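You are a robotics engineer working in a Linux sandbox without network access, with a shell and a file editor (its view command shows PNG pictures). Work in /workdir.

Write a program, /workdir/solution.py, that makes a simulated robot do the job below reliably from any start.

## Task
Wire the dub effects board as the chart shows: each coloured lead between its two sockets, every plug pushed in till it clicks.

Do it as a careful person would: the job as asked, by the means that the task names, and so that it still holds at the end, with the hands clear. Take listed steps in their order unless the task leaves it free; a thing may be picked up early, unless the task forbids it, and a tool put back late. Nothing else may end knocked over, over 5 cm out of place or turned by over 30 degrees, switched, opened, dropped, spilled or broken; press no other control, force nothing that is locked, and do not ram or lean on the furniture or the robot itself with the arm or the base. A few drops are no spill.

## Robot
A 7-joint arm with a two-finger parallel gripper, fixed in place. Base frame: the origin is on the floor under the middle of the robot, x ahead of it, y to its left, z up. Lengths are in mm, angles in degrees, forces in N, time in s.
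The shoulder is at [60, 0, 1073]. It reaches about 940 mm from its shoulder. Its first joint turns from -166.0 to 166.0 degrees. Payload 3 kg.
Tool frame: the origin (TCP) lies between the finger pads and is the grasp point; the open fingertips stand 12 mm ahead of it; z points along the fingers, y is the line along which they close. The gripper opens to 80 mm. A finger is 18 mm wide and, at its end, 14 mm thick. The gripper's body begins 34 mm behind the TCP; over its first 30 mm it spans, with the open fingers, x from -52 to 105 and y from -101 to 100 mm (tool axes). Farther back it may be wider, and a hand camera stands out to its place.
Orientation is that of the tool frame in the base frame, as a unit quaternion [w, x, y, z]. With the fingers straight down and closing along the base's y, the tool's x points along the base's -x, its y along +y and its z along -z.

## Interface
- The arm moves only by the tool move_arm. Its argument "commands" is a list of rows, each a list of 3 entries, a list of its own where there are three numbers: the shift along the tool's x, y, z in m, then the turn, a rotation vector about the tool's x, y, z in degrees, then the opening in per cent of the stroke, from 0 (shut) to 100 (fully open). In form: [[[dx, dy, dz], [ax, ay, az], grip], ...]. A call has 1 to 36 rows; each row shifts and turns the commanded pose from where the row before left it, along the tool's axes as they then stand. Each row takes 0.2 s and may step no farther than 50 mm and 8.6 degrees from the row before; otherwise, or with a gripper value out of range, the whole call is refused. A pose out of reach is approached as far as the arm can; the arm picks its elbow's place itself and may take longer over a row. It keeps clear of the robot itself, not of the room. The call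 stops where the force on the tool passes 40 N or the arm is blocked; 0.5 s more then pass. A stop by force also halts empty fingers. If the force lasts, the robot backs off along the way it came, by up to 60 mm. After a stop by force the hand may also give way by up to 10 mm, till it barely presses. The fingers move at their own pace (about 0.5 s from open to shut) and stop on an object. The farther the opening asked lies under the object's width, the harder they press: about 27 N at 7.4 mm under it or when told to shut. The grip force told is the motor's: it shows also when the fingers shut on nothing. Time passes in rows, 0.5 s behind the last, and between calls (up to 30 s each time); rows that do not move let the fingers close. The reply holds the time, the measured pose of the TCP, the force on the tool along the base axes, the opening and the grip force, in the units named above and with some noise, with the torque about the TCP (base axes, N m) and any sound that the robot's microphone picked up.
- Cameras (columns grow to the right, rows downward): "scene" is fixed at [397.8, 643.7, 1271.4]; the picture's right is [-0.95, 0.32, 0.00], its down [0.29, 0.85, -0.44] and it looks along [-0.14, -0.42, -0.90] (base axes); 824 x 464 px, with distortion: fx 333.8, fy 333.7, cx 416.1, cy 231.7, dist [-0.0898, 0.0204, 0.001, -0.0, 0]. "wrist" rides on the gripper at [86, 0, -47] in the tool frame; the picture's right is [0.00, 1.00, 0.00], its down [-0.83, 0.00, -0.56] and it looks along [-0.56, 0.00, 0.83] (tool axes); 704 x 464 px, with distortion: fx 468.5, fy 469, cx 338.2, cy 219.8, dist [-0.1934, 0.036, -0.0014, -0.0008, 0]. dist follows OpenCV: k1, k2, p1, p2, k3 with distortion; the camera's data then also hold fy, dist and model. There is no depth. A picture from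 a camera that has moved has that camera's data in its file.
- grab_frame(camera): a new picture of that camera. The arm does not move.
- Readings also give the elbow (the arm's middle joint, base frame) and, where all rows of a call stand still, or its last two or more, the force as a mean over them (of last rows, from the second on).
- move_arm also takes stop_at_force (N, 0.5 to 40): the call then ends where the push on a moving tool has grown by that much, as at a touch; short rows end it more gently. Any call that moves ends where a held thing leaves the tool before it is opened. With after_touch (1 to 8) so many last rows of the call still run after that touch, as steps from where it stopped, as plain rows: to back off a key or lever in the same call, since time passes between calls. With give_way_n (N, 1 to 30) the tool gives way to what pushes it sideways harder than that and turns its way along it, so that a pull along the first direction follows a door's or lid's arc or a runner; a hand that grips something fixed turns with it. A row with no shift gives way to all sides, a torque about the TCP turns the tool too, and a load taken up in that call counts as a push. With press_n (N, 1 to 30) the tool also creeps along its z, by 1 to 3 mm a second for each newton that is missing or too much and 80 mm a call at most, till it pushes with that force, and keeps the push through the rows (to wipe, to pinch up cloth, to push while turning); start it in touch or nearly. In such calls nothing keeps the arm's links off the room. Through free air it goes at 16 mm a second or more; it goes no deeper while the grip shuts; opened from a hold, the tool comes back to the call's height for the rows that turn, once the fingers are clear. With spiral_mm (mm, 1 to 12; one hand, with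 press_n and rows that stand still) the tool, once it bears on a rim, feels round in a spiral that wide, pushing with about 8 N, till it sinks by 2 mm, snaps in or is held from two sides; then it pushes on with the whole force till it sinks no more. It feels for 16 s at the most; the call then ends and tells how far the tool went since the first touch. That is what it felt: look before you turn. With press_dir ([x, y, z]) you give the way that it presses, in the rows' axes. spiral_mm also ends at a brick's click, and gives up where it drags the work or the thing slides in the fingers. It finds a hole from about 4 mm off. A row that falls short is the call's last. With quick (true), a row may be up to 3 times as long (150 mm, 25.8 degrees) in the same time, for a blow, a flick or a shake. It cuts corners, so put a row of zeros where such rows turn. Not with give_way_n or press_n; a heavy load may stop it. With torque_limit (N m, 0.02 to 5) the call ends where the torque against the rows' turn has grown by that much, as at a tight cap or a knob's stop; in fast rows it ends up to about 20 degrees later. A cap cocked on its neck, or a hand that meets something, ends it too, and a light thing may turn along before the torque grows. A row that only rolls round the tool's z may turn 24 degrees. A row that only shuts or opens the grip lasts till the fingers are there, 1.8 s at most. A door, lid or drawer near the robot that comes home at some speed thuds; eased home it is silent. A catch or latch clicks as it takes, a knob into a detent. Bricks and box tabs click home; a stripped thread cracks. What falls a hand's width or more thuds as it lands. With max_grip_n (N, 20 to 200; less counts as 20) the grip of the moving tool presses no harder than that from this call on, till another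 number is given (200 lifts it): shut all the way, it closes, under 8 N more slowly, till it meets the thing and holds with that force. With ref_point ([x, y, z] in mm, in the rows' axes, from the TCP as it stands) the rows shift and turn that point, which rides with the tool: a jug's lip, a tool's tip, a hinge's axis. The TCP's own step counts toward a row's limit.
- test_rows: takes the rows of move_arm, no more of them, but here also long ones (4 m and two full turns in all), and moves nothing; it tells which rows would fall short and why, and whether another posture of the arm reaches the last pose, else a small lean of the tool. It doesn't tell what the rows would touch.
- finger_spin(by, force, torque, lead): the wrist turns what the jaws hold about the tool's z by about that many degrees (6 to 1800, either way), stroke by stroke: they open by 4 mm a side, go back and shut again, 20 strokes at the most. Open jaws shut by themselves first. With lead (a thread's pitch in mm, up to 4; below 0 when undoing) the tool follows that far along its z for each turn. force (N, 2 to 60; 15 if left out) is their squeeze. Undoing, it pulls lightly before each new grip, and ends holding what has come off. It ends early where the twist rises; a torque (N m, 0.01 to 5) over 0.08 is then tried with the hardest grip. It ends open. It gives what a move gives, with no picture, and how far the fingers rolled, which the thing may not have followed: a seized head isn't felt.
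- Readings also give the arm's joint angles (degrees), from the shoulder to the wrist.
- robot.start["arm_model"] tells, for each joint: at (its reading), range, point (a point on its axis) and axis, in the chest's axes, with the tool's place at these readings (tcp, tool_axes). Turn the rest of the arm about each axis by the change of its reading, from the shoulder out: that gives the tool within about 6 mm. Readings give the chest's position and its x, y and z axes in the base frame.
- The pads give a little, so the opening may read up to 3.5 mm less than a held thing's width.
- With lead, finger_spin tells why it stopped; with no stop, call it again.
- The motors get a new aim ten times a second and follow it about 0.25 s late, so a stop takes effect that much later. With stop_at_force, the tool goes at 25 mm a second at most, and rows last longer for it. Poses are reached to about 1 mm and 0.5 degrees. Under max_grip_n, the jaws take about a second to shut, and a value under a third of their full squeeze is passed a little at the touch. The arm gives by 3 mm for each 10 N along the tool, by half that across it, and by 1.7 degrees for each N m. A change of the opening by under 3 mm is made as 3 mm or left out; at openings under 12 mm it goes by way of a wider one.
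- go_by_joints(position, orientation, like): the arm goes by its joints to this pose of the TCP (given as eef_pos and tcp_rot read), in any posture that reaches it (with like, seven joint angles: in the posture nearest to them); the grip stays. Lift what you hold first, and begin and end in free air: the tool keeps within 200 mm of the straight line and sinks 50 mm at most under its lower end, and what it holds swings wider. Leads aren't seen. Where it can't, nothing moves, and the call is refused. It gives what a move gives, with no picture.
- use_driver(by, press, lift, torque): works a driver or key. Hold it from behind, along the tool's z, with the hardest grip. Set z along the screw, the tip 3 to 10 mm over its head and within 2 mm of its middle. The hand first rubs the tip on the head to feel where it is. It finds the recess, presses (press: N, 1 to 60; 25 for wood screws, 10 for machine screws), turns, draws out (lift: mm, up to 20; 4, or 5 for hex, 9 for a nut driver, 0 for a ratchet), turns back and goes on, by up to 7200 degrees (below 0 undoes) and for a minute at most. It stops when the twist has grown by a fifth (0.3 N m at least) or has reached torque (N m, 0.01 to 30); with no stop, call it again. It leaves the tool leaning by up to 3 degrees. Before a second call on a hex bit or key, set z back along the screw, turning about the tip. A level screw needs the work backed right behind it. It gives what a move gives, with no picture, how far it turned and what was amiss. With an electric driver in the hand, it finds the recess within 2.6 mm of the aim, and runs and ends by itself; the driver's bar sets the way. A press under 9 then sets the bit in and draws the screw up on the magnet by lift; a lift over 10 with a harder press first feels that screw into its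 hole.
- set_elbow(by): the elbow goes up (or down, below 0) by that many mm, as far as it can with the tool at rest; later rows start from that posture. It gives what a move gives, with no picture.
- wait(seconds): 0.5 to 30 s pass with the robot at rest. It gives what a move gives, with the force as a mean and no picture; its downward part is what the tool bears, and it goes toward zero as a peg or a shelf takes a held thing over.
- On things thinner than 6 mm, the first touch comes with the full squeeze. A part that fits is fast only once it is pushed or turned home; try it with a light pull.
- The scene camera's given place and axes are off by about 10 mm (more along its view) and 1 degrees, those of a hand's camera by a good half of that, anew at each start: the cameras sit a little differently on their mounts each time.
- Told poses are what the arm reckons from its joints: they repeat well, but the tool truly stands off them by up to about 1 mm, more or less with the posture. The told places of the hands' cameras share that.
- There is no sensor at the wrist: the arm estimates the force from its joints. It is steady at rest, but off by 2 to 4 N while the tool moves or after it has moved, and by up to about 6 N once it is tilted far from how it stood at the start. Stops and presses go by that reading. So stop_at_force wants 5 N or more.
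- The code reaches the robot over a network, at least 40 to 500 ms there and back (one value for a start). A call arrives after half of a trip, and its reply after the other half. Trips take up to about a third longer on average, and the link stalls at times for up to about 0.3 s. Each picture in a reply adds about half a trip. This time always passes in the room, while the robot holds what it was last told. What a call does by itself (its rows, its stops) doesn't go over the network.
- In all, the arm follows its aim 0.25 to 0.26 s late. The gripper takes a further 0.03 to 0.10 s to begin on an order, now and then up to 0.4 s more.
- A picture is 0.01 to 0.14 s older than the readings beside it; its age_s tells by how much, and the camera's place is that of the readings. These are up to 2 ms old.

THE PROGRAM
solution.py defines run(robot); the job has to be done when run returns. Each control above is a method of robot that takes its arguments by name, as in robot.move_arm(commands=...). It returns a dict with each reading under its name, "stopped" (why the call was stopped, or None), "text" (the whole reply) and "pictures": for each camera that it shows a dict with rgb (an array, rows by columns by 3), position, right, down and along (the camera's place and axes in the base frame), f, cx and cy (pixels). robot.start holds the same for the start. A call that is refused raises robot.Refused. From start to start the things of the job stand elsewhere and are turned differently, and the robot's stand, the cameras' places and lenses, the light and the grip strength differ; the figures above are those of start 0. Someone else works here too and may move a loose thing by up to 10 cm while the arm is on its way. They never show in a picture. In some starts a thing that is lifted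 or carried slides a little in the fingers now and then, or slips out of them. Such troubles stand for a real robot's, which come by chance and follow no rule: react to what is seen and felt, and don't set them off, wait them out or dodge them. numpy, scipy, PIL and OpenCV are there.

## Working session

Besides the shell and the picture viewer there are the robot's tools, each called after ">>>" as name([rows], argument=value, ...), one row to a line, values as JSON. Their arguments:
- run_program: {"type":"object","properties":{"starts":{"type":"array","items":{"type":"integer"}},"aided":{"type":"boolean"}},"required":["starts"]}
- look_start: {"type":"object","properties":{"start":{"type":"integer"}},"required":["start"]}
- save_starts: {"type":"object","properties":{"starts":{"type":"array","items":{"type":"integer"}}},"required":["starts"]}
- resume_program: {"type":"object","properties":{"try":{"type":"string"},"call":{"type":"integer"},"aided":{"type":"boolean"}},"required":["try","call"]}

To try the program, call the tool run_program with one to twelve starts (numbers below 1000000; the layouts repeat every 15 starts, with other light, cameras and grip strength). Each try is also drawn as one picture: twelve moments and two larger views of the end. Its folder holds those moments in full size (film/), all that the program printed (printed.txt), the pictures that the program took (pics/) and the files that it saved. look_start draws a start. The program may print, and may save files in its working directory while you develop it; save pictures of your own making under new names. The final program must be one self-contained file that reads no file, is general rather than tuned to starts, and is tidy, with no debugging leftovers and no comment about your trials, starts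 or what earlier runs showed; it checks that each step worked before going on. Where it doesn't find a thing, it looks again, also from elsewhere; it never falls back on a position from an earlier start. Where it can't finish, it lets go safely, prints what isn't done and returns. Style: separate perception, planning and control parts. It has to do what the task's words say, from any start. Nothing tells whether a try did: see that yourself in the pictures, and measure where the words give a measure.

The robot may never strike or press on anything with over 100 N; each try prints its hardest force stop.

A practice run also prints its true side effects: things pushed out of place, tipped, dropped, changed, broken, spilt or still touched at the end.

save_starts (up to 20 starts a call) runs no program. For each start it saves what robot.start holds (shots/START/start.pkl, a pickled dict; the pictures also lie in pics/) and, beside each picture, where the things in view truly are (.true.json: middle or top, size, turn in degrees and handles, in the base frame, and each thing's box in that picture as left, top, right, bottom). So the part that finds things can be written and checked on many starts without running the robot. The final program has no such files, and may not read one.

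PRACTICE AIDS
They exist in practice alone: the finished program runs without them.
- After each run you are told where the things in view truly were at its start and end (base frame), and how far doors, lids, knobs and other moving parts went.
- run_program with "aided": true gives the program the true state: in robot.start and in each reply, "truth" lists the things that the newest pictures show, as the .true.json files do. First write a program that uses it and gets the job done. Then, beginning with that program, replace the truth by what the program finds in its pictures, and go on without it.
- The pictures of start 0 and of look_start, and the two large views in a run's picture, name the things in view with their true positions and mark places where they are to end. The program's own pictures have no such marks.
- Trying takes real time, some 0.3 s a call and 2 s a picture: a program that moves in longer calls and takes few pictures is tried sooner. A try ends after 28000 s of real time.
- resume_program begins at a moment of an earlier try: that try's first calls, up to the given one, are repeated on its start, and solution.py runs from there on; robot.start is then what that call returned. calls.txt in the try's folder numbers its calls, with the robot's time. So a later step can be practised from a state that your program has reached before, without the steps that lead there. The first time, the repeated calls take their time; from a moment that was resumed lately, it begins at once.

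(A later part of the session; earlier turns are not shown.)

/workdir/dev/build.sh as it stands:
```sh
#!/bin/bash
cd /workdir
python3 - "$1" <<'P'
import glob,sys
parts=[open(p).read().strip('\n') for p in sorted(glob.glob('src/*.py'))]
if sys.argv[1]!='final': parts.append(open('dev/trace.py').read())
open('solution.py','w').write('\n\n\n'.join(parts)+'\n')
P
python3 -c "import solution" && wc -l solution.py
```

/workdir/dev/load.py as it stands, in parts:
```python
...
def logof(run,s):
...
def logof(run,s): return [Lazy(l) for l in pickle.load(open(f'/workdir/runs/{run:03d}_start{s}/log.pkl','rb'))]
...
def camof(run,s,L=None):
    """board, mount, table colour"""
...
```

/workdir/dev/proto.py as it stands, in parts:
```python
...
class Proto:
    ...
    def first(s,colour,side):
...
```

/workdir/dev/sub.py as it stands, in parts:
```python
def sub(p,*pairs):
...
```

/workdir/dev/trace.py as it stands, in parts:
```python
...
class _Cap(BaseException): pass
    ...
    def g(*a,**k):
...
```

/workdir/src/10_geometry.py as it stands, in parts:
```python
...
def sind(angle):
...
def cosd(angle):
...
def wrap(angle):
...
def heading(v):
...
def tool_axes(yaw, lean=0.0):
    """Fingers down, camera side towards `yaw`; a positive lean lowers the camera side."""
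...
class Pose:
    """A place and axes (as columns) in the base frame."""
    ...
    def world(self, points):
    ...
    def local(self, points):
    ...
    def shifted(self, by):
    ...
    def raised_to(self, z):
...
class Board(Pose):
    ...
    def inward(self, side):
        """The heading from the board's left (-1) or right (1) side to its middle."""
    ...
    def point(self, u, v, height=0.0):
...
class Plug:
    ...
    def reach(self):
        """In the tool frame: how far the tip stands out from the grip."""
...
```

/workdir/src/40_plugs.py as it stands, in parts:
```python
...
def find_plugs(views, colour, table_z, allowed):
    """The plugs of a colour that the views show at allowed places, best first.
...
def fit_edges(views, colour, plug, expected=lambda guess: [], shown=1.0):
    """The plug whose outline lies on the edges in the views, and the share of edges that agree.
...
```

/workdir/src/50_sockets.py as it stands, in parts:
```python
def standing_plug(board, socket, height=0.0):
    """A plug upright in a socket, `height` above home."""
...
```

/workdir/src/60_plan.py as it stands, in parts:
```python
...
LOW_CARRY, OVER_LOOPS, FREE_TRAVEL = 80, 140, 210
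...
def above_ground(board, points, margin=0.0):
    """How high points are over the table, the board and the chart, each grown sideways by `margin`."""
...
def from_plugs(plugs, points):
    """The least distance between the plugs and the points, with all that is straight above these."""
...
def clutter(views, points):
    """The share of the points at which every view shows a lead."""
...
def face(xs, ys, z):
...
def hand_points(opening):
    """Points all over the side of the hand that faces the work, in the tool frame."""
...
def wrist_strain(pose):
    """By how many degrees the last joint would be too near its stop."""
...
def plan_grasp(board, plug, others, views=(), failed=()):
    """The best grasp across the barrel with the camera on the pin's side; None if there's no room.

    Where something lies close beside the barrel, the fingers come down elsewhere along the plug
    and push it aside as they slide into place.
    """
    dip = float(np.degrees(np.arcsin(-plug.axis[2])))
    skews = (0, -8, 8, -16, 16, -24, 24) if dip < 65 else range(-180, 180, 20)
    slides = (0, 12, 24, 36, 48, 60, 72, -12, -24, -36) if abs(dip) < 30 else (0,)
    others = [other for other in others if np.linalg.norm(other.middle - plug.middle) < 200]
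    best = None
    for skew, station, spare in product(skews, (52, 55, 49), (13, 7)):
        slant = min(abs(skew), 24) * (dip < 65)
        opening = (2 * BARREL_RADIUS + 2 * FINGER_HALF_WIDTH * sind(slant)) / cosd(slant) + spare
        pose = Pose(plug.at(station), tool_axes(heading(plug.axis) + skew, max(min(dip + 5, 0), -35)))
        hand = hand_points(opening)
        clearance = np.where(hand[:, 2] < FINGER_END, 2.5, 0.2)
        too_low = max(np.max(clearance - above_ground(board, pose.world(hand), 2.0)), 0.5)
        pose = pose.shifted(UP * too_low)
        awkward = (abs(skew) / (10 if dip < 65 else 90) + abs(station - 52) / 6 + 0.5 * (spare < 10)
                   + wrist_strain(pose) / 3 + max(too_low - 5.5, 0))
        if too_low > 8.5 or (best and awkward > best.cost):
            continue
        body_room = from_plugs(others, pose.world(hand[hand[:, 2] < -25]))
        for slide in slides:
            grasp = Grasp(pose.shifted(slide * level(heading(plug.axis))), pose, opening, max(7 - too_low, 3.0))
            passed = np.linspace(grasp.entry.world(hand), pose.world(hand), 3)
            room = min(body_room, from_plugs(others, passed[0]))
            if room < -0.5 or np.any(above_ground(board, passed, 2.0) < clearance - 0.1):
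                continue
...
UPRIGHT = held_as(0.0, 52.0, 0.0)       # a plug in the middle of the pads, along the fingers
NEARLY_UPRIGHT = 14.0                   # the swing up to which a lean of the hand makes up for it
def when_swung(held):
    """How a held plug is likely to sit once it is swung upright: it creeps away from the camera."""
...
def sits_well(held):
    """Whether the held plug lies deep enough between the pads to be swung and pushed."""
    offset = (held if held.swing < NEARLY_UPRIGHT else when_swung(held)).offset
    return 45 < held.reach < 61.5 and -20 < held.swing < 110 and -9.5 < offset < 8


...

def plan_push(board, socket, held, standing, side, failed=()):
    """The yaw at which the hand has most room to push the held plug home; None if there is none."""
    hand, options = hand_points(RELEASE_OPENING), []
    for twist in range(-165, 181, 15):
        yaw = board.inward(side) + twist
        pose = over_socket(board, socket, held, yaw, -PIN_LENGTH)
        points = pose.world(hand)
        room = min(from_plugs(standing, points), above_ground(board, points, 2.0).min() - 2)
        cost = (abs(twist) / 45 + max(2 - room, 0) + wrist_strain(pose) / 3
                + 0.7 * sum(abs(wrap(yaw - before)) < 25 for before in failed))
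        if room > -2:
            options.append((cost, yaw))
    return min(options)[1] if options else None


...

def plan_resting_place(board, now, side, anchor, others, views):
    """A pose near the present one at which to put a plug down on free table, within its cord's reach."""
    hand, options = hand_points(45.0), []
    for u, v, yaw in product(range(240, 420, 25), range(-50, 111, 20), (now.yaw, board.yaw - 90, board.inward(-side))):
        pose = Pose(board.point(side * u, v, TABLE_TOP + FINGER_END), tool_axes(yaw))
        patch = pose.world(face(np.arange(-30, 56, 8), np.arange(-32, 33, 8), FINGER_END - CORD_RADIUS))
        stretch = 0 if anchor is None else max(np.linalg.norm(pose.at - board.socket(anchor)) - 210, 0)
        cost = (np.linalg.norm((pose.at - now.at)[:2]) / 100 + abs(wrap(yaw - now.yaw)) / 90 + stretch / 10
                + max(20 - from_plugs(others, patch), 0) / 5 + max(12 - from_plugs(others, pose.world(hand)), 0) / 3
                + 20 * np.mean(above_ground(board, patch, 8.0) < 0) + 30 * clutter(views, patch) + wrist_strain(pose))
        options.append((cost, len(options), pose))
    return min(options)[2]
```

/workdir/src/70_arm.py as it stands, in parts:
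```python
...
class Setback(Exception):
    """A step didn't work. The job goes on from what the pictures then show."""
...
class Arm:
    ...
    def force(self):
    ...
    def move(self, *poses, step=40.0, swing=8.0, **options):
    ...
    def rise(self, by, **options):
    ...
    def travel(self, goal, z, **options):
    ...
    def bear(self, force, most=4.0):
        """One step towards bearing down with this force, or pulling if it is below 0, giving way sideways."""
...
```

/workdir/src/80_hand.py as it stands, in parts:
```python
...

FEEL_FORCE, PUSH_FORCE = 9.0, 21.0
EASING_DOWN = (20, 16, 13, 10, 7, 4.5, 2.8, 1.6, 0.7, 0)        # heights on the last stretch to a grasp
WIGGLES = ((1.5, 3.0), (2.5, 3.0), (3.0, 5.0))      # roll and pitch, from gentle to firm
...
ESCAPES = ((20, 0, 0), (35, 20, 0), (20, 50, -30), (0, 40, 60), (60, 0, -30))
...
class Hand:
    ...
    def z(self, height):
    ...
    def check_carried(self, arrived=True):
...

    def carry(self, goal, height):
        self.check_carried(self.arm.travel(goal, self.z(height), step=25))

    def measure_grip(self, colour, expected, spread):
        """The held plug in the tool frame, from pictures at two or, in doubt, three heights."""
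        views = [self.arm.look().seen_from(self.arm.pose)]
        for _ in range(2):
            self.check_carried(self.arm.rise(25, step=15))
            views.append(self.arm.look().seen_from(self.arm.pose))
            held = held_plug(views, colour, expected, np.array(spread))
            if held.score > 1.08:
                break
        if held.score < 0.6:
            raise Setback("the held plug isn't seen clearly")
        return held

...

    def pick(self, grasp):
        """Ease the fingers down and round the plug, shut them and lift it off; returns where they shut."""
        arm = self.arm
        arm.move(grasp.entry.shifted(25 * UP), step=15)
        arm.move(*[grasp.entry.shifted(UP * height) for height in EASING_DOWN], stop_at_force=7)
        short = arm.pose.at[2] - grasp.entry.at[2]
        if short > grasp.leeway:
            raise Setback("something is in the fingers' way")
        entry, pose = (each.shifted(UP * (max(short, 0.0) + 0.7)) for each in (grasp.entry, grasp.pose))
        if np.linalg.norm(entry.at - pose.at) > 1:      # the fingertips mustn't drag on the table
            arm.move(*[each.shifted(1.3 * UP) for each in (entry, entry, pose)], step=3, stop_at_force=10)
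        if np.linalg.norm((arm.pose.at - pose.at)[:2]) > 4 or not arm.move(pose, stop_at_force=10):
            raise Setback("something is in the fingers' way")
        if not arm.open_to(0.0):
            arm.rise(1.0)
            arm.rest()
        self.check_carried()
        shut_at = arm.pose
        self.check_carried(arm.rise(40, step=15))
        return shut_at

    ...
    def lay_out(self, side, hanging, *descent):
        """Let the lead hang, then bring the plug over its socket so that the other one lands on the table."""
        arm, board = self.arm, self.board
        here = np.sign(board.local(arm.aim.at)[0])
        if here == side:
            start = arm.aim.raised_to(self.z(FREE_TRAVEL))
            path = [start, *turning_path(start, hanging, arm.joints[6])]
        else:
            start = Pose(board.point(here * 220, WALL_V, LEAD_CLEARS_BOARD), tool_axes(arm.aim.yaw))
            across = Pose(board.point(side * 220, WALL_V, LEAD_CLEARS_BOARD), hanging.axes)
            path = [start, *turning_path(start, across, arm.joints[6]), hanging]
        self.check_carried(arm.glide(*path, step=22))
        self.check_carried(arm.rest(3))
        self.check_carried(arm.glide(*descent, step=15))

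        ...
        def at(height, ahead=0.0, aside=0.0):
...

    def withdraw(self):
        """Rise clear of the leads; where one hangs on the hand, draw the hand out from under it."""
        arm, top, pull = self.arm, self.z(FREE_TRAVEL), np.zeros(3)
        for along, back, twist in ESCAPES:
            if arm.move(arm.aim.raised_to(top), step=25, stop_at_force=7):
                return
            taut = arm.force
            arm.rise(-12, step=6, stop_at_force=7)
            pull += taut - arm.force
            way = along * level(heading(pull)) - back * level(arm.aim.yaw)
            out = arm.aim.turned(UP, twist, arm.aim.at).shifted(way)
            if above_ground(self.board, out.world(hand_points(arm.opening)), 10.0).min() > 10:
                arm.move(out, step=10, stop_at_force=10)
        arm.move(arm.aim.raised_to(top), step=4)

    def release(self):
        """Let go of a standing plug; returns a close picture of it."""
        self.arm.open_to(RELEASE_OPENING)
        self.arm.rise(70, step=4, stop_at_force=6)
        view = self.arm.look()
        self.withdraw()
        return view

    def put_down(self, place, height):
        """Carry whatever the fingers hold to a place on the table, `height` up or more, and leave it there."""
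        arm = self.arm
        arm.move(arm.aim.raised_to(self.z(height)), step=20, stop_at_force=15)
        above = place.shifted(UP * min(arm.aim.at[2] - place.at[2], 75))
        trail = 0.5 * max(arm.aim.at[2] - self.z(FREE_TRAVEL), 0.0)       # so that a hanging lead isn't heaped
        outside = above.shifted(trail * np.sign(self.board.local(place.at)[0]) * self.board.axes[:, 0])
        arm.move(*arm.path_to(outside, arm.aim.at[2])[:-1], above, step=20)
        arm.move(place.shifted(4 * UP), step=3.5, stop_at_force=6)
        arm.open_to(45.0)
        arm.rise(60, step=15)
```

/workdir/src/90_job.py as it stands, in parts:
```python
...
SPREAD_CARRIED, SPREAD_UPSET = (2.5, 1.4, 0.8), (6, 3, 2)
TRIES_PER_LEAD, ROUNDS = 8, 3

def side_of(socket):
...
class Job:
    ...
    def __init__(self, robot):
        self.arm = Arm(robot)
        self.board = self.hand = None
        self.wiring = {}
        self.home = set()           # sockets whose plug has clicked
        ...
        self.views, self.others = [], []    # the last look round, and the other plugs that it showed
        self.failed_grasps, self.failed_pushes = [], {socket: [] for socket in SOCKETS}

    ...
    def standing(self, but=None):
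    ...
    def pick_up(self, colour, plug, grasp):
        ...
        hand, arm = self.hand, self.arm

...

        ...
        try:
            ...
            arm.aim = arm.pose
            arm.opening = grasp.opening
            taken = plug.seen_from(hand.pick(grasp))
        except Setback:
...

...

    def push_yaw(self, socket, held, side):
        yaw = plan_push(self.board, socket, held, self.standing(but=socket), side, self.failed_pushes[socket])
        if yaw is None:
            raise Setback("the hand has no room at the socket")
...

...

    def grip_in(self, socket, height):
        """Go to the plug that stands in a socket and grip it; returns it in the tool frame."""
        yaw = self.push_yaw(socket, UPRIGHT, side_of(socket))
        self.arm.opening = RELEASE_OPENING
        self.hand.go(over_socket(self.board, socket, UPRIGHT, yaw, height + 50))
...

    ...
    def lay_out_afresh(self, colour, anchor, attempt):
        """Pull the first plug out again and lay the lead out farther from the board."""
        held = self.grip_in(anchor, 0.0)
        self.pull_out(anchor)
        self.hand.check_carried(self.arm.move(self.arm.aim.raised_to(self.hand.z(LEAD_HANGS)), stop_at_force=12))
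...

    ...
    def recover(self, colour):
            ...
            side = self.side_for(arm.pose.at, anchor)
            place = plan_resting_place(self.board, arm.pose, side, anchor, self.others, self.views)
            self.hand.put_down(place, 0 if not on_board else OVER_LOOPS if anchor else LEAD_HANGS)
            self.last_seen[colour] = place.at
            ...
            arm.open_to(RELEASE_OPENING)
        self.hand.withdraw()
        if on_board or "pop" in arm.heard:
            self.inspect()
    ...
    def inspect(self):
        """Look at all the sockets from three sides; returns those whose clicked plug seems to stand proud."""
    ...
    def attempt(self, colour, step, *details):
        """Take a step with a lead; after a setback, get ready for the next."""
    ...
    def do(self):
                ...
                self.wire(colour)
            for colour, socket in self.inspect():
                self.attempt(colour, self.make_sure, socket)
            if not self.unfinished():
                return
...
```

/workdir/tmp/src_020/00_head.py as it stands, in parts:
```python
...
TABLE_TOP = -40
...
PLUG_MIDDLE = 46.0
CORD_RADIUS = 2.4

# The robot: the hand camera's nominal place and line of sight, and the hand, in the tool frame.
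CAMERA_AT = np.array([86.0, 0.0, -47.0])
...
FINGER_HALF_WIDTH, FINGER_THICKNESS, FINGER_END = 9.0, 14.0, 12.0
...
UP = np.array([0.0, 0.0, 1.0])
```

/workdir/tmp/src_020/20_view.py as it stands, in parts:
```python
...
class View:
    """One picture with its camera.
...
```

View /workdir/tmp/b.png

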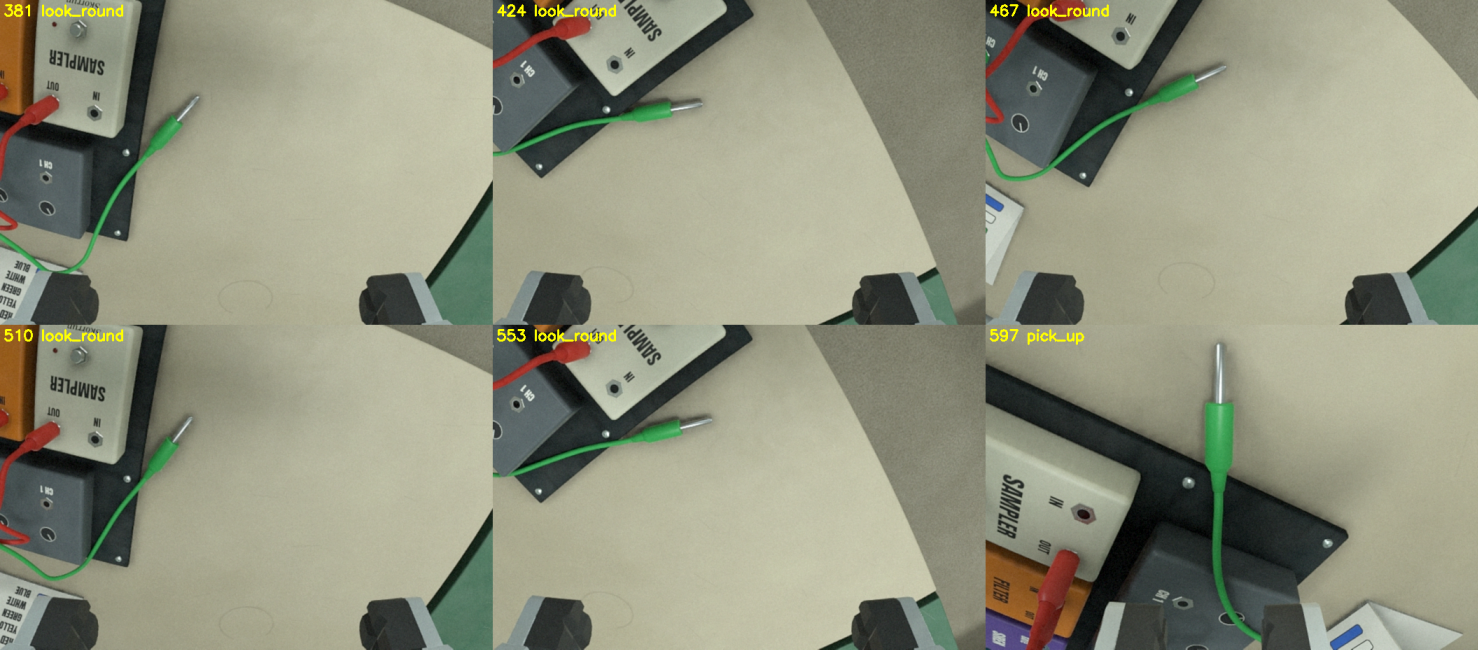

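View /workdir/tmp/a.png

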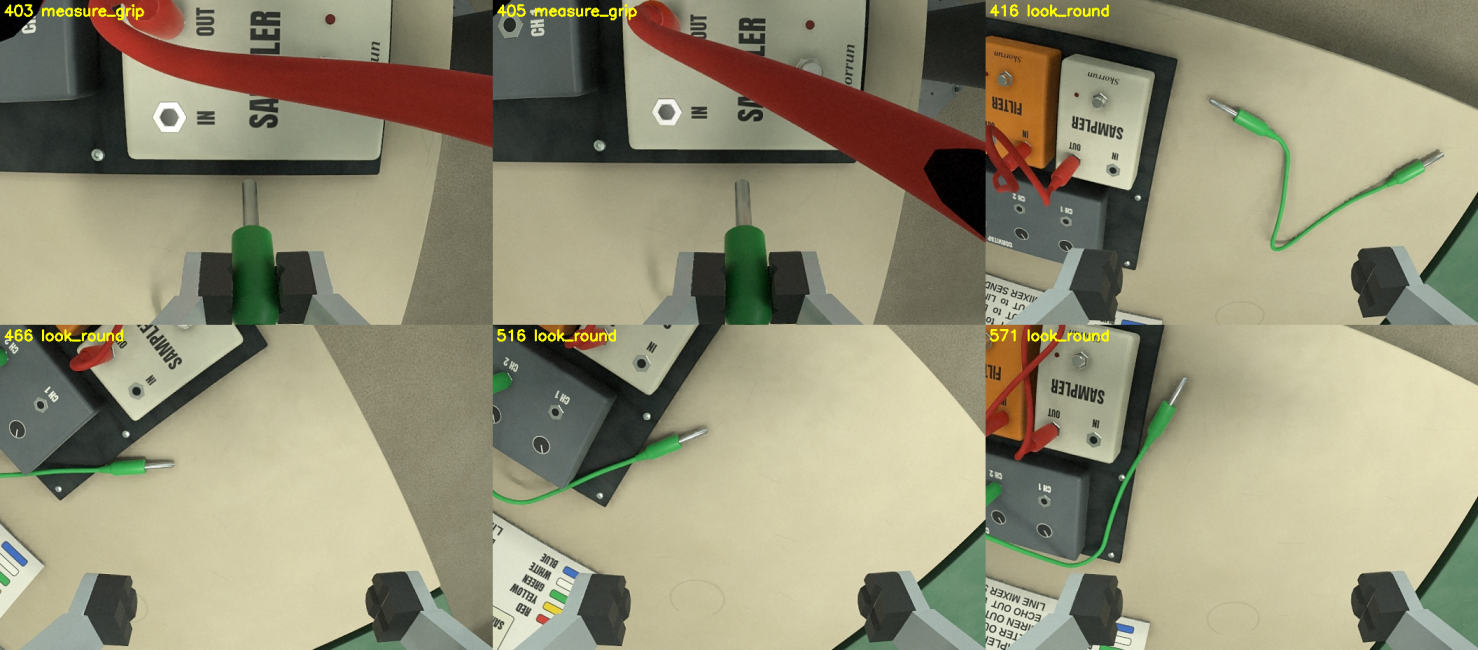

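```bash
cd /workdir && cp -r src tmp/src_021 && cd dev && python3 - <<'P'
from sub import sub
sub('60_plan.py',
('''    Where something lies close beside the barrel, the fingers come down elsewhere along the plug
    and push it aside as they slide into place.
''','''    Where something lies close beside the barrel, the fingers come down elsewhere along the plug
    and push it aside as they slide into place, or they come down askew and turn the plug as they shut.
'''),
('''    skews = (0, -8, 8, -16, 16, -24, 24) if dip < 65 else range(-180, 180, 20)
''','''    skews = sorted(range(-48, 49, 8), key=abs) if dip < 65 else range(-180, 180, 20)
'''),
('''        slant = min(abs(skew), 24) * (dip < 65)
''','''        slant = abs(skew) * (dip < 65)
'''),
('''        awkward = (abs(skew) / (10 if dip < 65 else 90) + abs(station - 52) / 6 + 0.5 * (spare < 10)
                   + wrist_strain(pose) / 3 + max(too_low - 5.5, 0))
''','''        awkward = (abs(skew) / 90 + slant / 11 + max(slant - 24, 0) / 10 + abs(station - 52 + slant / 16) / 6
                   + 0.5 * (spare < 10) + wrist_strain(pose) / 3 + max(too_low - 5.5, 0))
'''),
('''    """Whether the held plug lies deep enough between the pads to be swung and pushed."""
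    offset = (held if held.swing < NEARLY_UPRIGHT else when_swung(held)).offset
    return 45 < held.reach < 61.5 and -20 < held.swing < 110 and -9.5 < offset < 8
''','''    """Whether the held plug lies well enough between the pads to be pushed, or to be swung first."""
    if held.swing < NEARLY_UPRIGHT:
        return 39 < held.reach < 64 and held.swing > -20 and -9.5 < held.offset < 8
    swung = when_swung(held)
    return 45 < held.reach < 61.5 and 43 < swung.reach < 60 and held.swing < 110 and -9.5 < swung.offset < 8
'''),
('''def plan_push(board, socket, held, standing, side, failed=()):
    """The yaw at which the hand has most room to push the held plug home; None if there is none."""
''','''def plan_push(board, socket, held, standing, wanted, failed=()):
    """A yaw near the wanted one at which the hand has room to push the held plug home; None if there is none."""
'''),
('''        yaw = board.inward(side) + twist
''','''        yaw = wanted + twist
'''),
('''def plan_resting_place(board, now, side, anchor, others, views):
    """A pose near the present one at which to put a plug down on free table, within its cord's reach."""
    hand, options = hand_points(45.0), []
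    for u, v, yaw in product(range(240, 420, 25), range(-50, 111, 20), (now.yaw, board.yaw - 90, board.inward(-side))):
        pose = Pose(board.point(side * u, v, TABLE_TOP + FINGER_END), tool_axes(yaw))
        patch = pose.world(face(np.arange(-30, 56, 8), np.arange(-32, 33, 8), FINGER_END - CORD_RADIUS))
        stretch = 0 if anchor is None else max(np.linalg.norm(pose.at - board.socket(anchor)) - 210, 0)
        cost = (np.linalg.norm((pose.at - now.at)[:2]) / 100 + abs(wrap(yaw - now.yaw)) / 90 + stretch / 10
                + max(20 - from_plugs(others, patch), 0) / 5 + max(12 - from_plugs(others, pose.world(hand)), 0) / 3
                + 20 * np.mean(above_ground(board, patch, 8.0) < 0) + 30 * clutter(views, patch) + wrist_strain(pose))
''','''def plan_resting_place(board, now, picked_yaw, side, anchor, others, views):
    """A pose near the present one at which to put a plug down on free table.

    A cord loops if it is twisted and slack, so the plug is turned back and drawn away from the anchor.
    """
    hand, options = hand_points(45.0), []
    for u, v, yaw in product(range(240, 420, 25), range(-50, 111, 20), (picked_yaw, now.yaw, board.yaw - 90)):
        pose = Pose(board.point(side * u, v, TABLE_TOP + FINGER_END), tool_axes(yaw))
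        patch = pose.world(face(np.arange(-30, 56, 8), np.arange(-32, 33, 8), FINGER_END - CORD_RADIUS))
        stretch = 0 if anchor is None else np.linalg.norm(pose.at - board.socket(anchor)) - EASY_SPAN
        cost = (np.linalg.norm((pose.at - now.at)[:2]) / 100 + abs(wrap(yaw - picked_yaw)) / 60
                + max(stretch / 10, -stretch / 30) + wrist_strain(pose)
                + max(20 - from_plugs(others, patch), 0) / 5 + max(12 - from_plugs(others, pose.world(hand)), 0) / 3
                + 20 * np.mean(above_ground(board, patch, 8.0) < 0) + 30 * clutter(views, patch))
'''))
sub('00_head.py',('''CORD_RADIUS = 2.4
''','''CORD_RADIUS = 2.4
EASY_SPAN = 220.0       # how far apart a lead's plugs can be without its cord pulling
'''))
sub('80_hand.py',
('''FEEL_FORCE, PUSH_FORCE = 9.0, 21.0
''','''FEEL_FORCE, BEND_FORCE, PUSH_FORCE = 9.0, 15.0, 21.0
'''),
('''    def carry(self, goal, height):
        self.check_carried(self.arm.travel(goal, self.z(height), step=25))
''','''    def carry(self, goal, height):
        self.withdraw(self.z(height))
        self.check_carried(self.arm.travel(goal, self.z(height), step=25))
'''),
('''            self.check_carried(self.arm.rise(25, step=15))
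            views.append''','''            self.withdraw(self.arm.aim.at[2] + 25)
            self.check_carried()
            views.append'''),
('''    def pick(self, grasp):
        """Ease the fingers down and round the plug, shut them and lift it off; returns where they shut."""
        arm = self.arm
        arm.move(grasp.entry.shifted(25 * UP), step=15)
        arm.move(*[grasp.entry.shifted(UP * height) for height in EASING_DOWN], stop_at_force=7)
        short = arm.pose.at[2] - grasp.entry.at[2]
        if short > grasp.leeway:
            raise Setback("something is in the fingers' way")
        entry, pose = (each.shifted(UP * (max(short, 0.0) + 0.7)) for each in (grasp.entry, grasp.pose))
''','''    def ease_down(self, grasp):
        """Lower the fingers to the grasp, bending a cord that arches under them; returns the height to aim at."""
        arm = self.arm
        arm.move(grasp.entry.shifted(25 * UP), step=15)
        arm.move(*[grasp.entry.shifted(UP * height) for height in EASING_DOWN], stop_at_force=7)
        for _ in range(10):
            short, give = arm.pose.at[2] - grasp.entry.at[2], max(arm.pose.at[2] - arm.aim.at[2] - 1.0, 0.0)
            if short < grasp.leeway:
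                return max(short, 0.0) + 0.7 - give
            if arm.force[2] > BEND_FORCE - 2:
                break
            arm.bear(BEND_FORCE)
        raise Setback("something is in the fingers' way")

    def pick(self, grasp):
        """Ease the fingers down and round the plug, shut them and lift it off; returns where they shut."""
        arm, height = self.arm, self.ease_down(grasp)
        entry, pose = grasp.entry.shifted(UP * height), grasp.pose.shifted(UP * height)
'''),
('''        arm, board = self.arm, self.board
        here = np.sign''','''        arm, board = self.arm, self.board
        self.withdraw(self.z(OVER_LOOPS))
        here = np.sign'''),
('''    def withdraw(self):
        """Rise clear of the leads; where one hangs on the hand, draw the hand out from under it."""
        arm, top, pull = self.arm, self.z(FREE_TRAVEL), np.zeros(3)
        for along, back, twist in ESCAPES:
            if arm.move(arm.aim.raised_to(top), step=25, stop_at_force=7):
''','''    def withdraw(self, top):
        """Rise to this height; where a lead hangs on the hand, draw the hand out from under it."""
        arm, pull = self.arm, np.zeros(3)
        for along, back, twist in ESCAPES:
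            if arm.aim.at[2] >= top or arm.move(arm.aim.raised_to(top), step=25, stop_at_force=7):
'''),
('''        self.withdraw()
        return view''','''        self.withdraw(self.z(FREE_TRAVEL))
        return view'''),
('''        arm.move(arm.aim.raised_to(self.z(height)), step=20, stop_at_force=15)
        above =''','''        arm.move(arm.aim.raised_to(self.z(height)), step=20, stop_at_force=15)
        above ='''))
sub('90_job.py',
('''        self.failed_grasps, self.failed_pushes''','''        self.picked_yaw = 0.0       # how the plug that was last picked up lay
        self.failed_grasps, self.failed_pushes'''),
('''            arm.opening = grasp.opening
            taken''','''            arm.opening, self.picked_yaw = grasp.opening, grasp.pose.yaw
            taken'''),
('''    def push_yaw(self, socket, held, side):
        yaw = plan_push(self.board, socket, held, self.standing(but=socket), side, self.failed_pushes[socket])
''','''    def push_yaw(self, socket, held, side, turned=0.0):
        wanted = self.board.inward(side) + turned
        yaw = plan_push(self.board, socket, held, self.standing(but=socket), wanted, self.failed_pushes[socket])
'''),
('''    def grip_in(self, socket, height):
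        """Go to the plug that stands in a socket and grip it; returns it in the tool frame."""
        yaw = self.push_yaw(socket, UPRIGHT, side_of(socket))
''','''    def grip_in(self, socket, height, turned=0.0):
        """Go to the plug that stands in a socket and grip it; returns it in the tool frame."""
        yaw = self.push_yaw(socket, UPRIGHT, side_of(socket), turned)
'''),
('''        """Pull the first plug out again and lay the lead out farther from the board."""
        held = self.grip_in(anchor, 0.0)
''','''        """Pull the first plug out again and lay the lead out farther off, turned so that it bends another way."""
        held = self.grip_in(anchor, 0.0, turned=45.0 * side_of(anchor))
'''),
('''            place = plan_resting_place(self.board, arm.pose, side, anchor, self.others, self.views)
''','''            place = plan_resting_place(self.board, arm.pose, self.picked_yaw, side, anchor, self.others, self.views)
'''),
('''        self.hand.withdraw()
''','''        self.hand.withdraw(self.hand.z(FREE_TRAVEL))
'''),
('''            for colour, socket in self.inspect():
                self.attempt(colour, self.make_sure, socket)
''','''            proud = self.inspect()
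            for colour, socket in proud:
                self.attempt(colour, self.make_sure, socket)
            if proud:
                self.inspect()
'''),
('TRIES_PER_LEAD, ROUNDS = 8, 3','TRIES_PER_LEAD, ROUNDS = 8, 4'))
P
cd /workdir; dev/build.sh; cat dev/load.py; cat tmp/t35.py; sed -n '/^\[463\]/,/^\[468\]/p' runs/021_start106/moves.txt | cut -c1-200;  sed -n '/^\[399\]/,/^\[407\]/p' runs/021_start110/moves.txt | cut -c1-200
```

```text
1888 solution.py
import glob,pickle,json,sys
sys.path.insert(0,'/workdir/dev')
from mont import mont
for _f in sorted(glob.glob('/workdir/src/*.py')):
    exec(compile(open(_f).read(),_f,'exec'),globals())
np.set_printoptions(precision=2, suppress=True, linewidth=160)
def bgr(x): return np.ascontiguousarray(x[...,::-1])
def loadlog(run):
    L=pickle.load(open(glob.glob(f'/workdir/runs/{run:03d}_*/log.pkl')[0],'rb'))
    for l in L: l['pic']['rgb']=cv2.imdecode(l['pic']['rgb'],1)
    return L
def toolpose(l):
    w,x,y,z=l['state']['tcp_rot']; return Pose(np.array(l['state']['eef_pos']),Rotation.from_quat([x,y,z,w]).as_matrix())
def logof(run,s):
    L=pickle.load(open(f'/workdir/runs/{run:03d}_start{s}/log.pkl','rb'))
    for l in L: l['pic']['rgb']=cv2.imdecode(l['pic']['rgb'],1)
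    return L
def flat_truth(truth,colour):
    """initial plugs: direction away from the lead's centre"""
    lead=[t for t in truth if t['name']==colour+' patch lead']
    out=[]
    for t in truth:
        if t['name']==colour+' plug' and lead:
            c=np.array(t['centre']); a=max((level(t['yaw']+k*90) for k in range(4)),key=lambda a:a@(c-np.array(lead[0]['centre'])))
            out.append(Plug(c+39*a,a))
    return out
S8=(19,20,27,33,7,10,8,2,21,14)
def calof(run,s):
    import re
    t=[l for l in open(f'/workdir/runs/{run:03d}_start{s}/notes.txt') if 'board' in l][0]
    x=[float(k) for k in re.findall(r'-?\d+\.\d+(?:e-?\d+)?',t.replace('float64',''))]
    return Board(x[:3],x[3]),np.array(x[4:10])
class Lazy(dict):
    def __getitem__(s,k):
        v=dict.__getitem__(s,k)
        return dict(v,rgb=cv2.imdecode(v['rgb'],1)) if k=='pic' else v
def logof(run,s): return [Lazy(l) for l in pickle.load(open(f'/workdir/runs/{run:03d}_start{s}/log.pkl','rb'))]
def true_held(l):
    P=toolpose(l); ts=[t for t in l['truth'] if t['name'].endswith('plug')]
    if not ts: return None,None
    t=min(ts,key=lambda t:np.linalg.norm(np.array(t['centre'])-P.world([0,0,10]))); c=np.array(t['centre'])
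    if np.linalg.norm(c-P.at)>40: return None,None
    x=unit(np.cross(P.axes[:,1],-UP)); a=x*sind(t['tilt'])-UP*cosd(t['tilt'])
    return Plug(c+39*a,a).seen_from(P),t['name'].split()[0]
def theta(h): return heading([h.axis[2],h.axis[0]])
def draw(im,v,p,col=(0,0,255),off=(0,0),k=1):
    for q in outline(v,p.tip[None],p.axis[None])[0][0]: cv2.circle(im,tuple(np.int32(np.round((q-off+0.5)*k-0.5))),1,col,-1)
_cal8=None
def camof(run,s,L=None):
    """board, mount, table colour"""
    global _cal8
    L=L or logof(run,s)
    if run==8:
        _cal8=_cal8 or pickle.load(open('/workdir/tmp/cal8.pkl','rb')); at,yaw,m=_cal8[s]; b=Board(at,yaw)
    else: b,m=calof(run,s)
    return b,m,table_colour([View(l['pic'],m) for l in L if l['tag'].endswith('board') and l['cam']=='wrist'][:5],b)
exec(open('/workdir/dev/load.py').read())
import time
ims=[];lab=[]
for run,s,c in eval(sys.argv[1]):
    L=logof(run,s); b,m,tc=camof(run,s,L); i=[k for k,l in enumerate(L) if l['call']==c][0]
    V=[View(l['pic'],m,tc) for l in L[i-1:i+2]]; col=L[i]['colour']
    ok=lambda p:(above_ground(b,p)>4.5)&(np.abs(b.local(p)[...,0])>170)
    F={k:[p for p in find_plugs(V[:2],k,b.table_z,ok) if ok(p.middle)][:2] for k in COLOURS}
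    for p in F[col]:
        p2=fit_edges(V,col,p)[0]; others=[q for k in F for q in F[k] if q is not p]; failed=[]
        for k in range(2):
            t=time.time(); g=plan_grasp(b,p2,others,V[2:],failed)
            if not g: print('none'); break
            failed.append(g); im=bgr(V[2].rgb).copy()
            for P,colr in((g.entry,(0,0,255)),(g.pose,(255,0,0))):
                for q in V[2].pixels(P.world(finger_ends(g.opening))): cv2.circle(im,tuple(np.int32(q)),1,colr,-1)
            ims.append(im[:,150:550]); lab.append(f"{s}:{c} cost{g.cost:.1f} open{g.opening:.0f} {time.time()-t:.1f}s")
mont(ims,4,'tmp/a.png',0.9,lab)
[463] pick_up/pick move_arm 10 t780 aim[389.   38.4  -2.8] at[389.3  38.5 -27.3] F[ 0.3 -0.3  2.2] gap28.0 q(16,53,-10,90,13,38,-22)  
[464] pick_up/pick move_arm 1 t781 aim[389.   38.4 -27.8] at[389.2  38.5 -27.3] F[ 0.4 -0.3  1.4] gap28.0 q(16,53,-10,90,13,38,-22)  
[465] pick_up/pick move_arm 1 t782 aim[389.   38.4 -26.6] at[388.5  38.7 -27.3] F[-0.6 -0.8  2.7] gap19.2 q(16,52,-10,90,13,38,-22)  stopped in row 1: the force on the tool 
[466] pick_up/pick move_arm 1 t783 aim[388.5  38.7 -27.3] at[388.8  38.9 -26.5] F[-1.3 -0.3  1.2] gap13.6 q(16,52,-10,90,13,38,-22)  
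[467] pick_up/pick move_arm 1 t784 aim[388.5  38.7 -26.3] at[388.9  38.8 -26.4] F[-1.3 -0.1  1.2] gap13.6 q(16,52,-10,90,13,38,-23)  
[468] pick_up/pick move_arm 3 t786 aim[388.5  38.7 -26.3] at[389.2  38.6  13.9] F[-0.1 -0.6 -1.4] gap13.6 q(16,48,-11,92,12,41,-22)  
[399] stand_upright/swing_upright move_arm 21 t625 aim[-456.4   61.2   37.9] at[-231.   -35.2   49.6] F[ 1.1 -0.   1.8] gap13.8 q(10,31,50,141,5,14,-85)  
[400] stand_upright/swing_upright move_arm 2 t626 aim[-230.9  -35.3   50.2] at[-230.6  -35.1   20.1] F[ 0.4 -1.2  3.4] gap13.8 q(14,35,45,140,2,10,-85)  
[401] stand_upright/swing_upright move_arm 31 t633 aim[-230.9  -35.3   20.2] at[-197.8  -35.4   44.5] F[-6.1 -1.3 -0.6] gap14.0 q(57,22,10,132,-36,40,-38)  
[402] stand_upright/swing_upright move_arm 4 t634 aim[-194.2  -35.3   44. ] at[-204.2  -34.8   58.7] F[ 1.1 -1.2 -1.4] gap14.0 q(57,20,11,131,-34,42,-39)  
[404] stand_upright/measure_grip move_arm 2 t635 aim[-204.2  -35.3   59. ] at[-201.4  -35.1   78.7] F[  5.7   2.6 -12.5] gap14.0 q(55,17,13,132,-30,43,-43)  
[406] wire/lay_out move_arm 18 t638 aim[-204.2  -35.3   84. ] at[-194.4  -35.6   89.1] F[ 4.5  1.6 -3.3] gap14.0 q(52,15,14,134,-24,41,-51)  stopped in row 5: the force on the tool 
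[407] recover/put_down move_arm 1 t639 aim[-194.4  -35.6   89.1] at[-195.7  -36.2   90.2] F[ 4.3  1.8 -8.9] gap14.0 q(52,15,14,134,-24,41,-50)  
```

```bash
cd /workdir && head -30 runs/019_start15/moves.txt | cut -c1-170; python3 tmp/t35.py "[(21,109,381),(21,109,424),(21,109,467),(21,109,510),(21,109,553),(21,110,466),(21,110,516),(21,110,571),(21,108,101),(21,108,712),(21,106,272)]"
```

```text
[1] withdraw move_arm 5 t959 aim[-105.    79.    96.2] at[-105.    78.1  101.1] F[ 0.3 -1.4 -4.3] gap23.7 q(74,33,-17,105,19,44,-88)  stopped in row 1: the force on the t
[2] withdraw move_arm 2 t960 aim[-105.    78.1  101.1] at[-104.9   78.8   90.5] F[-0.1 -0.2  1.1] gap23.7 q(75,34,-17,104,18,43,-88)  
[3] withdraw move_arm 2 t962 aim[-105.    78.1   89.1] at[-100.6   64.    90.5] F[ 0.3 -0.   0.6] gap23.7 q(75,32,-17,108,18,42,-88)  
[4] withdraw move_arm 5 t964 aim[-100.8   63.7   89.1] at[-101.4   63.9  118.2] F[-0.2 -1.2 -2.1] gap23.7 q(74,29,-16,108,18,44,-87)  stopped in row 2: the force on the t
[5] withdraw move_arm 2 t966 aim[-101.4   63.9  118.2] at[-100.7   64.1  107.6] F[-0.6 -1.4  1.3] gap23.7 q(75,30,-16,108,17,44,-87)  
[6] withdraw move_arm 6 t968 aim[-101.4   63.9  106.2] at[-69.   83.6 102.7] F[-4.3 -0.4 -2.8] gap23.7 q(70,32,-15,105,18,45,-90)  stopped in row 6: the force on the tool
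[7] withdraw move_arm 5 t970 aim[-69.   83.6 102.7] at[-71.3  81.  108.3] F[-2.5 -2.  -3.9] gap23.7 q(70,31,-15,105,18,45,-91)  stopped in row 1: the force on the tool 
[8] withdraw move_arm 2 t972 aim[-71.3  81.  108.3] at[-70.5  81.9  97.8] F[0.4 0.2 1. ] gap23.7 q(69,32,-14,105,18,44,-91)  
[9] withdraw move_arm 8 t975 aim[-71.3  81.   96.3] at[-141.4   56.2   97.2] F[0.3 1.  1.1] gap23.7 q(69,32,-7,105,12,46,-110)  
[10] withdraw move_arm 5 t981 aim[-142.5   56.3   96.3] at[-142.4   55.9  210.3] F[-1.1  1.4  0.1] gap23.7 q(70,22,-8,102,9,59,-107)  
[11] inspect move_arm 13 t985 aim[-142.5   56.3  210. ] at[ 55.1 -57.3 221.7] F[ 0.6 -0.4  0.4] gap80.0 q(62,-6,-17,140,8,40,-57)  
[13] inspect move_arm 10 t988 aim[ 55.8 -57.1 219.5] at[  -0.3 -110.9  221.6] F[ 0.8 -0.4  1.1] gap80.0 q(59,-16,-5,152,-6,34,13)  
[15] inspect move_arm 10 t992 aim[   0.  -111.1  219.5] at[-56.5 -57.1 220.6] F[1.6 0.4 0.9] gap80.0 q(54,-2,7,135,-14,44,75)  
[17]  move_arm 2 t994 aim[-55.8 -57.1 219.5] at[-56.1 -57.5 256.1] F[ 1.1 -0.   1. ] gap80.0 q(54,-6,8,133,-12,49,74)  
none
none
none
none
none
none
none
none
none
```

```bash
cd /workdir && cat > tmp/t50.py <<'E'
exec(open('/workdir/dev/load.py').read())
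import time
ims=[];lab=[]
for run,s,c,home in eval(sys.argv[1]):
    L=logof(run,s); b,m,tc=camof(run,s,L); i=[k for k,l in enumerate(L) if l['call']==c][0]
    V=[View(l['pic'],m,tc) for l in L[i-1:i+1]]; col=L[i]['colour']
    ok=lambda p:(above_ground(b,p)>4.5)&(np.abs(b.local(p)[...,0])>185)
    P=[p for p in find_plugs(V,col,b.table_z,ok) if ok(p.middle)][:1]
    others=[standing_plug(b,k) for k in home]
    for p in P:
        p=fit_edges(V,col,p)[0]; t=time.time(); g=plan_grasp(b,p,others,V)
        print(s,c,b.local(p.at(52)),'h',round(wrap(heading(p.axis)-b.yaw)),'dip',round(np.degrees(np.arcsin(-p.axis[2]))),'->',g and (round(g.cost,1),round(wrap(g.pose.yaw-heading(p.axis))),round(g.opening),b.local(g.pose.at),b.local(g.entry.at)),round(time.time()-t,2))
        if not g and len(sys.argv)>2:
            for skew in range(-64,65,16):
                opening=(15+18*sind(abs(skew)))/cosd(skew)+7
                pose=Pose(p.at(49),tool_axes(heading(p.axis)+skew,0)); hand=hand_points(opening); cl=np.where(hand[:,2]<FINGER_END,2.5,0.2)
                lo=cl-above_ground(b,pose.world(hand),2.0); k=np.argmax(lo); pose=pose.shifted(UP*max(lo[k],.5))
                print('   ',skew,'too_low %.1f'%lo[k],hand[k],'room %.1f'%from_plugs(others,pose.world(hand)))
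E
python3 tmp/t50.py "[(21,s,c,['SAMPLER OUT','FILTER IN','CH 2']) for s,c in ((109,381),(109,424),(109,467),(109,510),(109,553),(110,466),(110,516),(110,571),(108,101),(108,712))]+[(21,106,272,['ECHO OUT','ECHO IN','SEND'])]" v
```

```text
109 381 [-216.94   19.32  -28.79] h -117 dip 16 -> (np.float32(8.7), -40, 42, array([-218.26,   16.75,  -27.8 ]), array([-234.71,  -15.27,  -27.8 ])) 0.11
109 424 [-210.18   16.    -30.66] h -119 dip 9 -> None 0.03
    -64 too_low 3.4 [-9.   39.06 12.  ] room 34.7
    -48 too_low 13.4 [ -9.  -31.7  12. ] room 31.3
    -32 too_low 13.7 [ -31. -101.  -34.] room 36.5
    -16 too_low 13.7 [   3.44 -101.    -34.  ] room 17.8
    0 too_low 13.7 [  31. -101.  -34.] room -5.0
    16 too_low 21.7 [ -9.   -32.88 -12.  ] room -4.5
    32 too_low 37.7 [  0.   -32.97   4.  ] room -2.3
    48 too_low 43.4 [  4.5 -35.2  12. ] room 9.0
    64 too_low 13.4 [ -9.   -39.06  12.  ] room 26.7
109 467 [-217.7    21.94  -30.66] h -122 dip 4 -> (np.float32(6.5), -32, 36, array([-219.27,   19.4 ,  -27.8 ]), array([-219.27,   19.4 ,  -27.8 ])) 0.1
109 510 [-213.43   15.94  -30.51] h -115 dip 3 -> None 0.03
    -64 too_low 2.9 [-9.   39.06 12.  ] room 37.0
    -48 too_low 12.9 [ -9.  -35.2  12. ] room 34.7
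    -32 too_low 13.2 [ -24.11 -101.    -34.  ] room 35.6
    -16 too_low 13.2 [  10.33 -101.    -34.  ] room 15.1
    0 too_low 12.9 [ -9. -18.  12.] room -5.4
    16 too_low 13.2 [ -9.   -34.88 -20.  ] room -3.9
    32 too_low 29.2 [  9.   -34.97  -4.  ] room -3.7
    48 too_low 42.9 [  9.  -35.2  12. ] room 14.9
    64 too_low 12.9 [ -9.   -39.06  12.  ] room 32.5
109 553 [-212.55    5.12  -31.43] h -112 dip 1 -> None 0.03
    -64 too_low 3.7 [-9.   39.06 12.  ] room 35.9
    -48 too_low 13.7 [ -9.  -28.2  12. ] room 32.5
    -32 too_low 14.0 [ -31. -101.  -34.] room 37.5
    -16 too_low 14.0 [   3.44 -101.    -34.  ] room 18.9
    0 too_low 14.0 [  31. -101.  -34.] room -3.8
    16 too_low 14.0 [ -9.   -34.88 -20.  ] room -4.6
    32 too_low 30.0 [  9.   -34.97  -4.  ] room -2.9
    48 too_low 43.7 [  0.  -38.7  12. ] room 9.0
    64 too_low 13.7 [ -9.   -39.06  12.  ] room 27.3
110 466 [-209.93   74.93  -31.15] h -121 dip 1 -> None 0.03
    -64 too_low 3.4 [-9.   39.06 12.  ] room 57.2
    -48 too_low 13.4 [ -9.  -35.2  12. ] room 39.1
    -32 too_low 13.4 [ -9.   -17.97  12.  ] room 12.4
    -16 too_low 13.4 [ -9.   -13.88  12.  ] room 8.3
    0 too_low 13.4 [ -9.  -14.5  12. ] room 9.0
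    16 too_low 13.4 [ -9.   -13.88  12.  ] room 9.6
    32 too_low 13.4 [ -9.   -17.97  12.  ] room 36.0
    48 too_low 13.4 [ -9.  -24.7  12. ] room 42.8
    64 too_low 13.4 [ -9.   -39.06  12.  ] room 17.9
110 516 [-210.62   70.31  -29.48] h -123 dip 3 -> (np.float32(11.0), -48, 55, array([-212.25,   67.79,  -27.8 ]), array([-231.72,   37.51,  -27.8 ])) 0.07
110 571 [-210.13  -18.42  -30.62] h -107 dip 5 -> None 0.03
    -64 too_low 13.1 [ -9.   -42.56  12.  ] room 35.7
    -48 too_low 13.1 [ -9.  -24.7  12. ] room 33.9
    -32 too_low 13.4 [ -9.   -38.97 -20.  ] room 33.1
    -16 too_low 21.4 [ -9.   -32.88 -12.  ] room 30.4
    0 too_low 13.4 [ -9. -32. -20.] room 9.8
    16 too_low 21.4 [ -9.   -32.88 -12.  ] room -5.8
    32 too_low 43.1 [  4.5  -31.97  12.  ] room -1.0
    48 too_low 43.1 [  0.  -38.7  12. ] room 0.4
    64 too_low 43.1 [ -4.5  -53.06  12.  ] room 17.7
108 101 [-203.1    -4.5   -28.56] h -96 dip 7 -> None 0.02
    -64 too_low 41.1 [ -9.   -49.56  12.  ] room 27.3
    -48 too_low 41.1 [ -9.  -31.7  12. ] room 28.5
    -32 too_low 41.1 [ -9.   -24.97  12.  ] room 23.7
    -16 too_low 41.1 [ -9.   -24.38  12.  ] room 4.9
    0 too_low 41.1 [ -9. -25.  12.] room -0.1
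    16 too_low 41.1 [ -9.   -27.88  12.  ] room 0.4
    32 too_low 41.1 [ -9.   -31.97  12.  ] room -1.2
    48 too_low 41.1 [  0.  -35.2  12. ] room 16.2
    64 too_low 41.1 [  9.   -39.06  12.  ] room 32.9
108 712 [-203.82   33.28  -27.26] h -106 dip 12 -> None 0.03
    -64 too_low 10.1 [ -9.   -39.06  12.  ] room 30.0
    -48 too_low 26.4 [ -9.  -41.7  -4. ] room 26.8
    -32 too_low 40.1 [ -9.   -31.97  12.  ] room 9.5
    -16 too_low 40.1 [ -4.5  -27.88  12.  ] room 0.7
    0 too_low 18.4 [  9. -30. -12.] room -4.9
    16 too_low 10.1 [ -9.   -13.88  12.  ] room -6.3
    32 too_low 10.1 [ -9.   -17.97  12.  ] room 14.2
    48 too_low 10.1 [ -9.  -24.7  12. ] room 32.8
    64 too_low 10.1 [ -9.   -39.06  12.  ] room 14.6
106 272 [272.89 149.38 -32.15] h 87 dip 0 -> None 0.02
    -64 too_low 62.0 [  31. -101.  -34.] room 132.2
    -48 too_low 51.8 [  31. -101.  -34.] room 131.6
    -32 too_low 43.1 [105. -14. -38.] room 132.8
    -16 too_low 56.6 [105. -14. -38.] room 130.3
    0 too_low 58.7 [105. -14. -38.] room 120.3
    16 too_low 58.5 [105.  14. -38.] room 98.6
    32 too_low 48.6 [105.  14. -38.] room 82.1
    48 too_low 46.2 [ 31. 101. -34.] room 83.0
    64 too_low 59.9 [ 31. 101. -34.] room 85.4
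```

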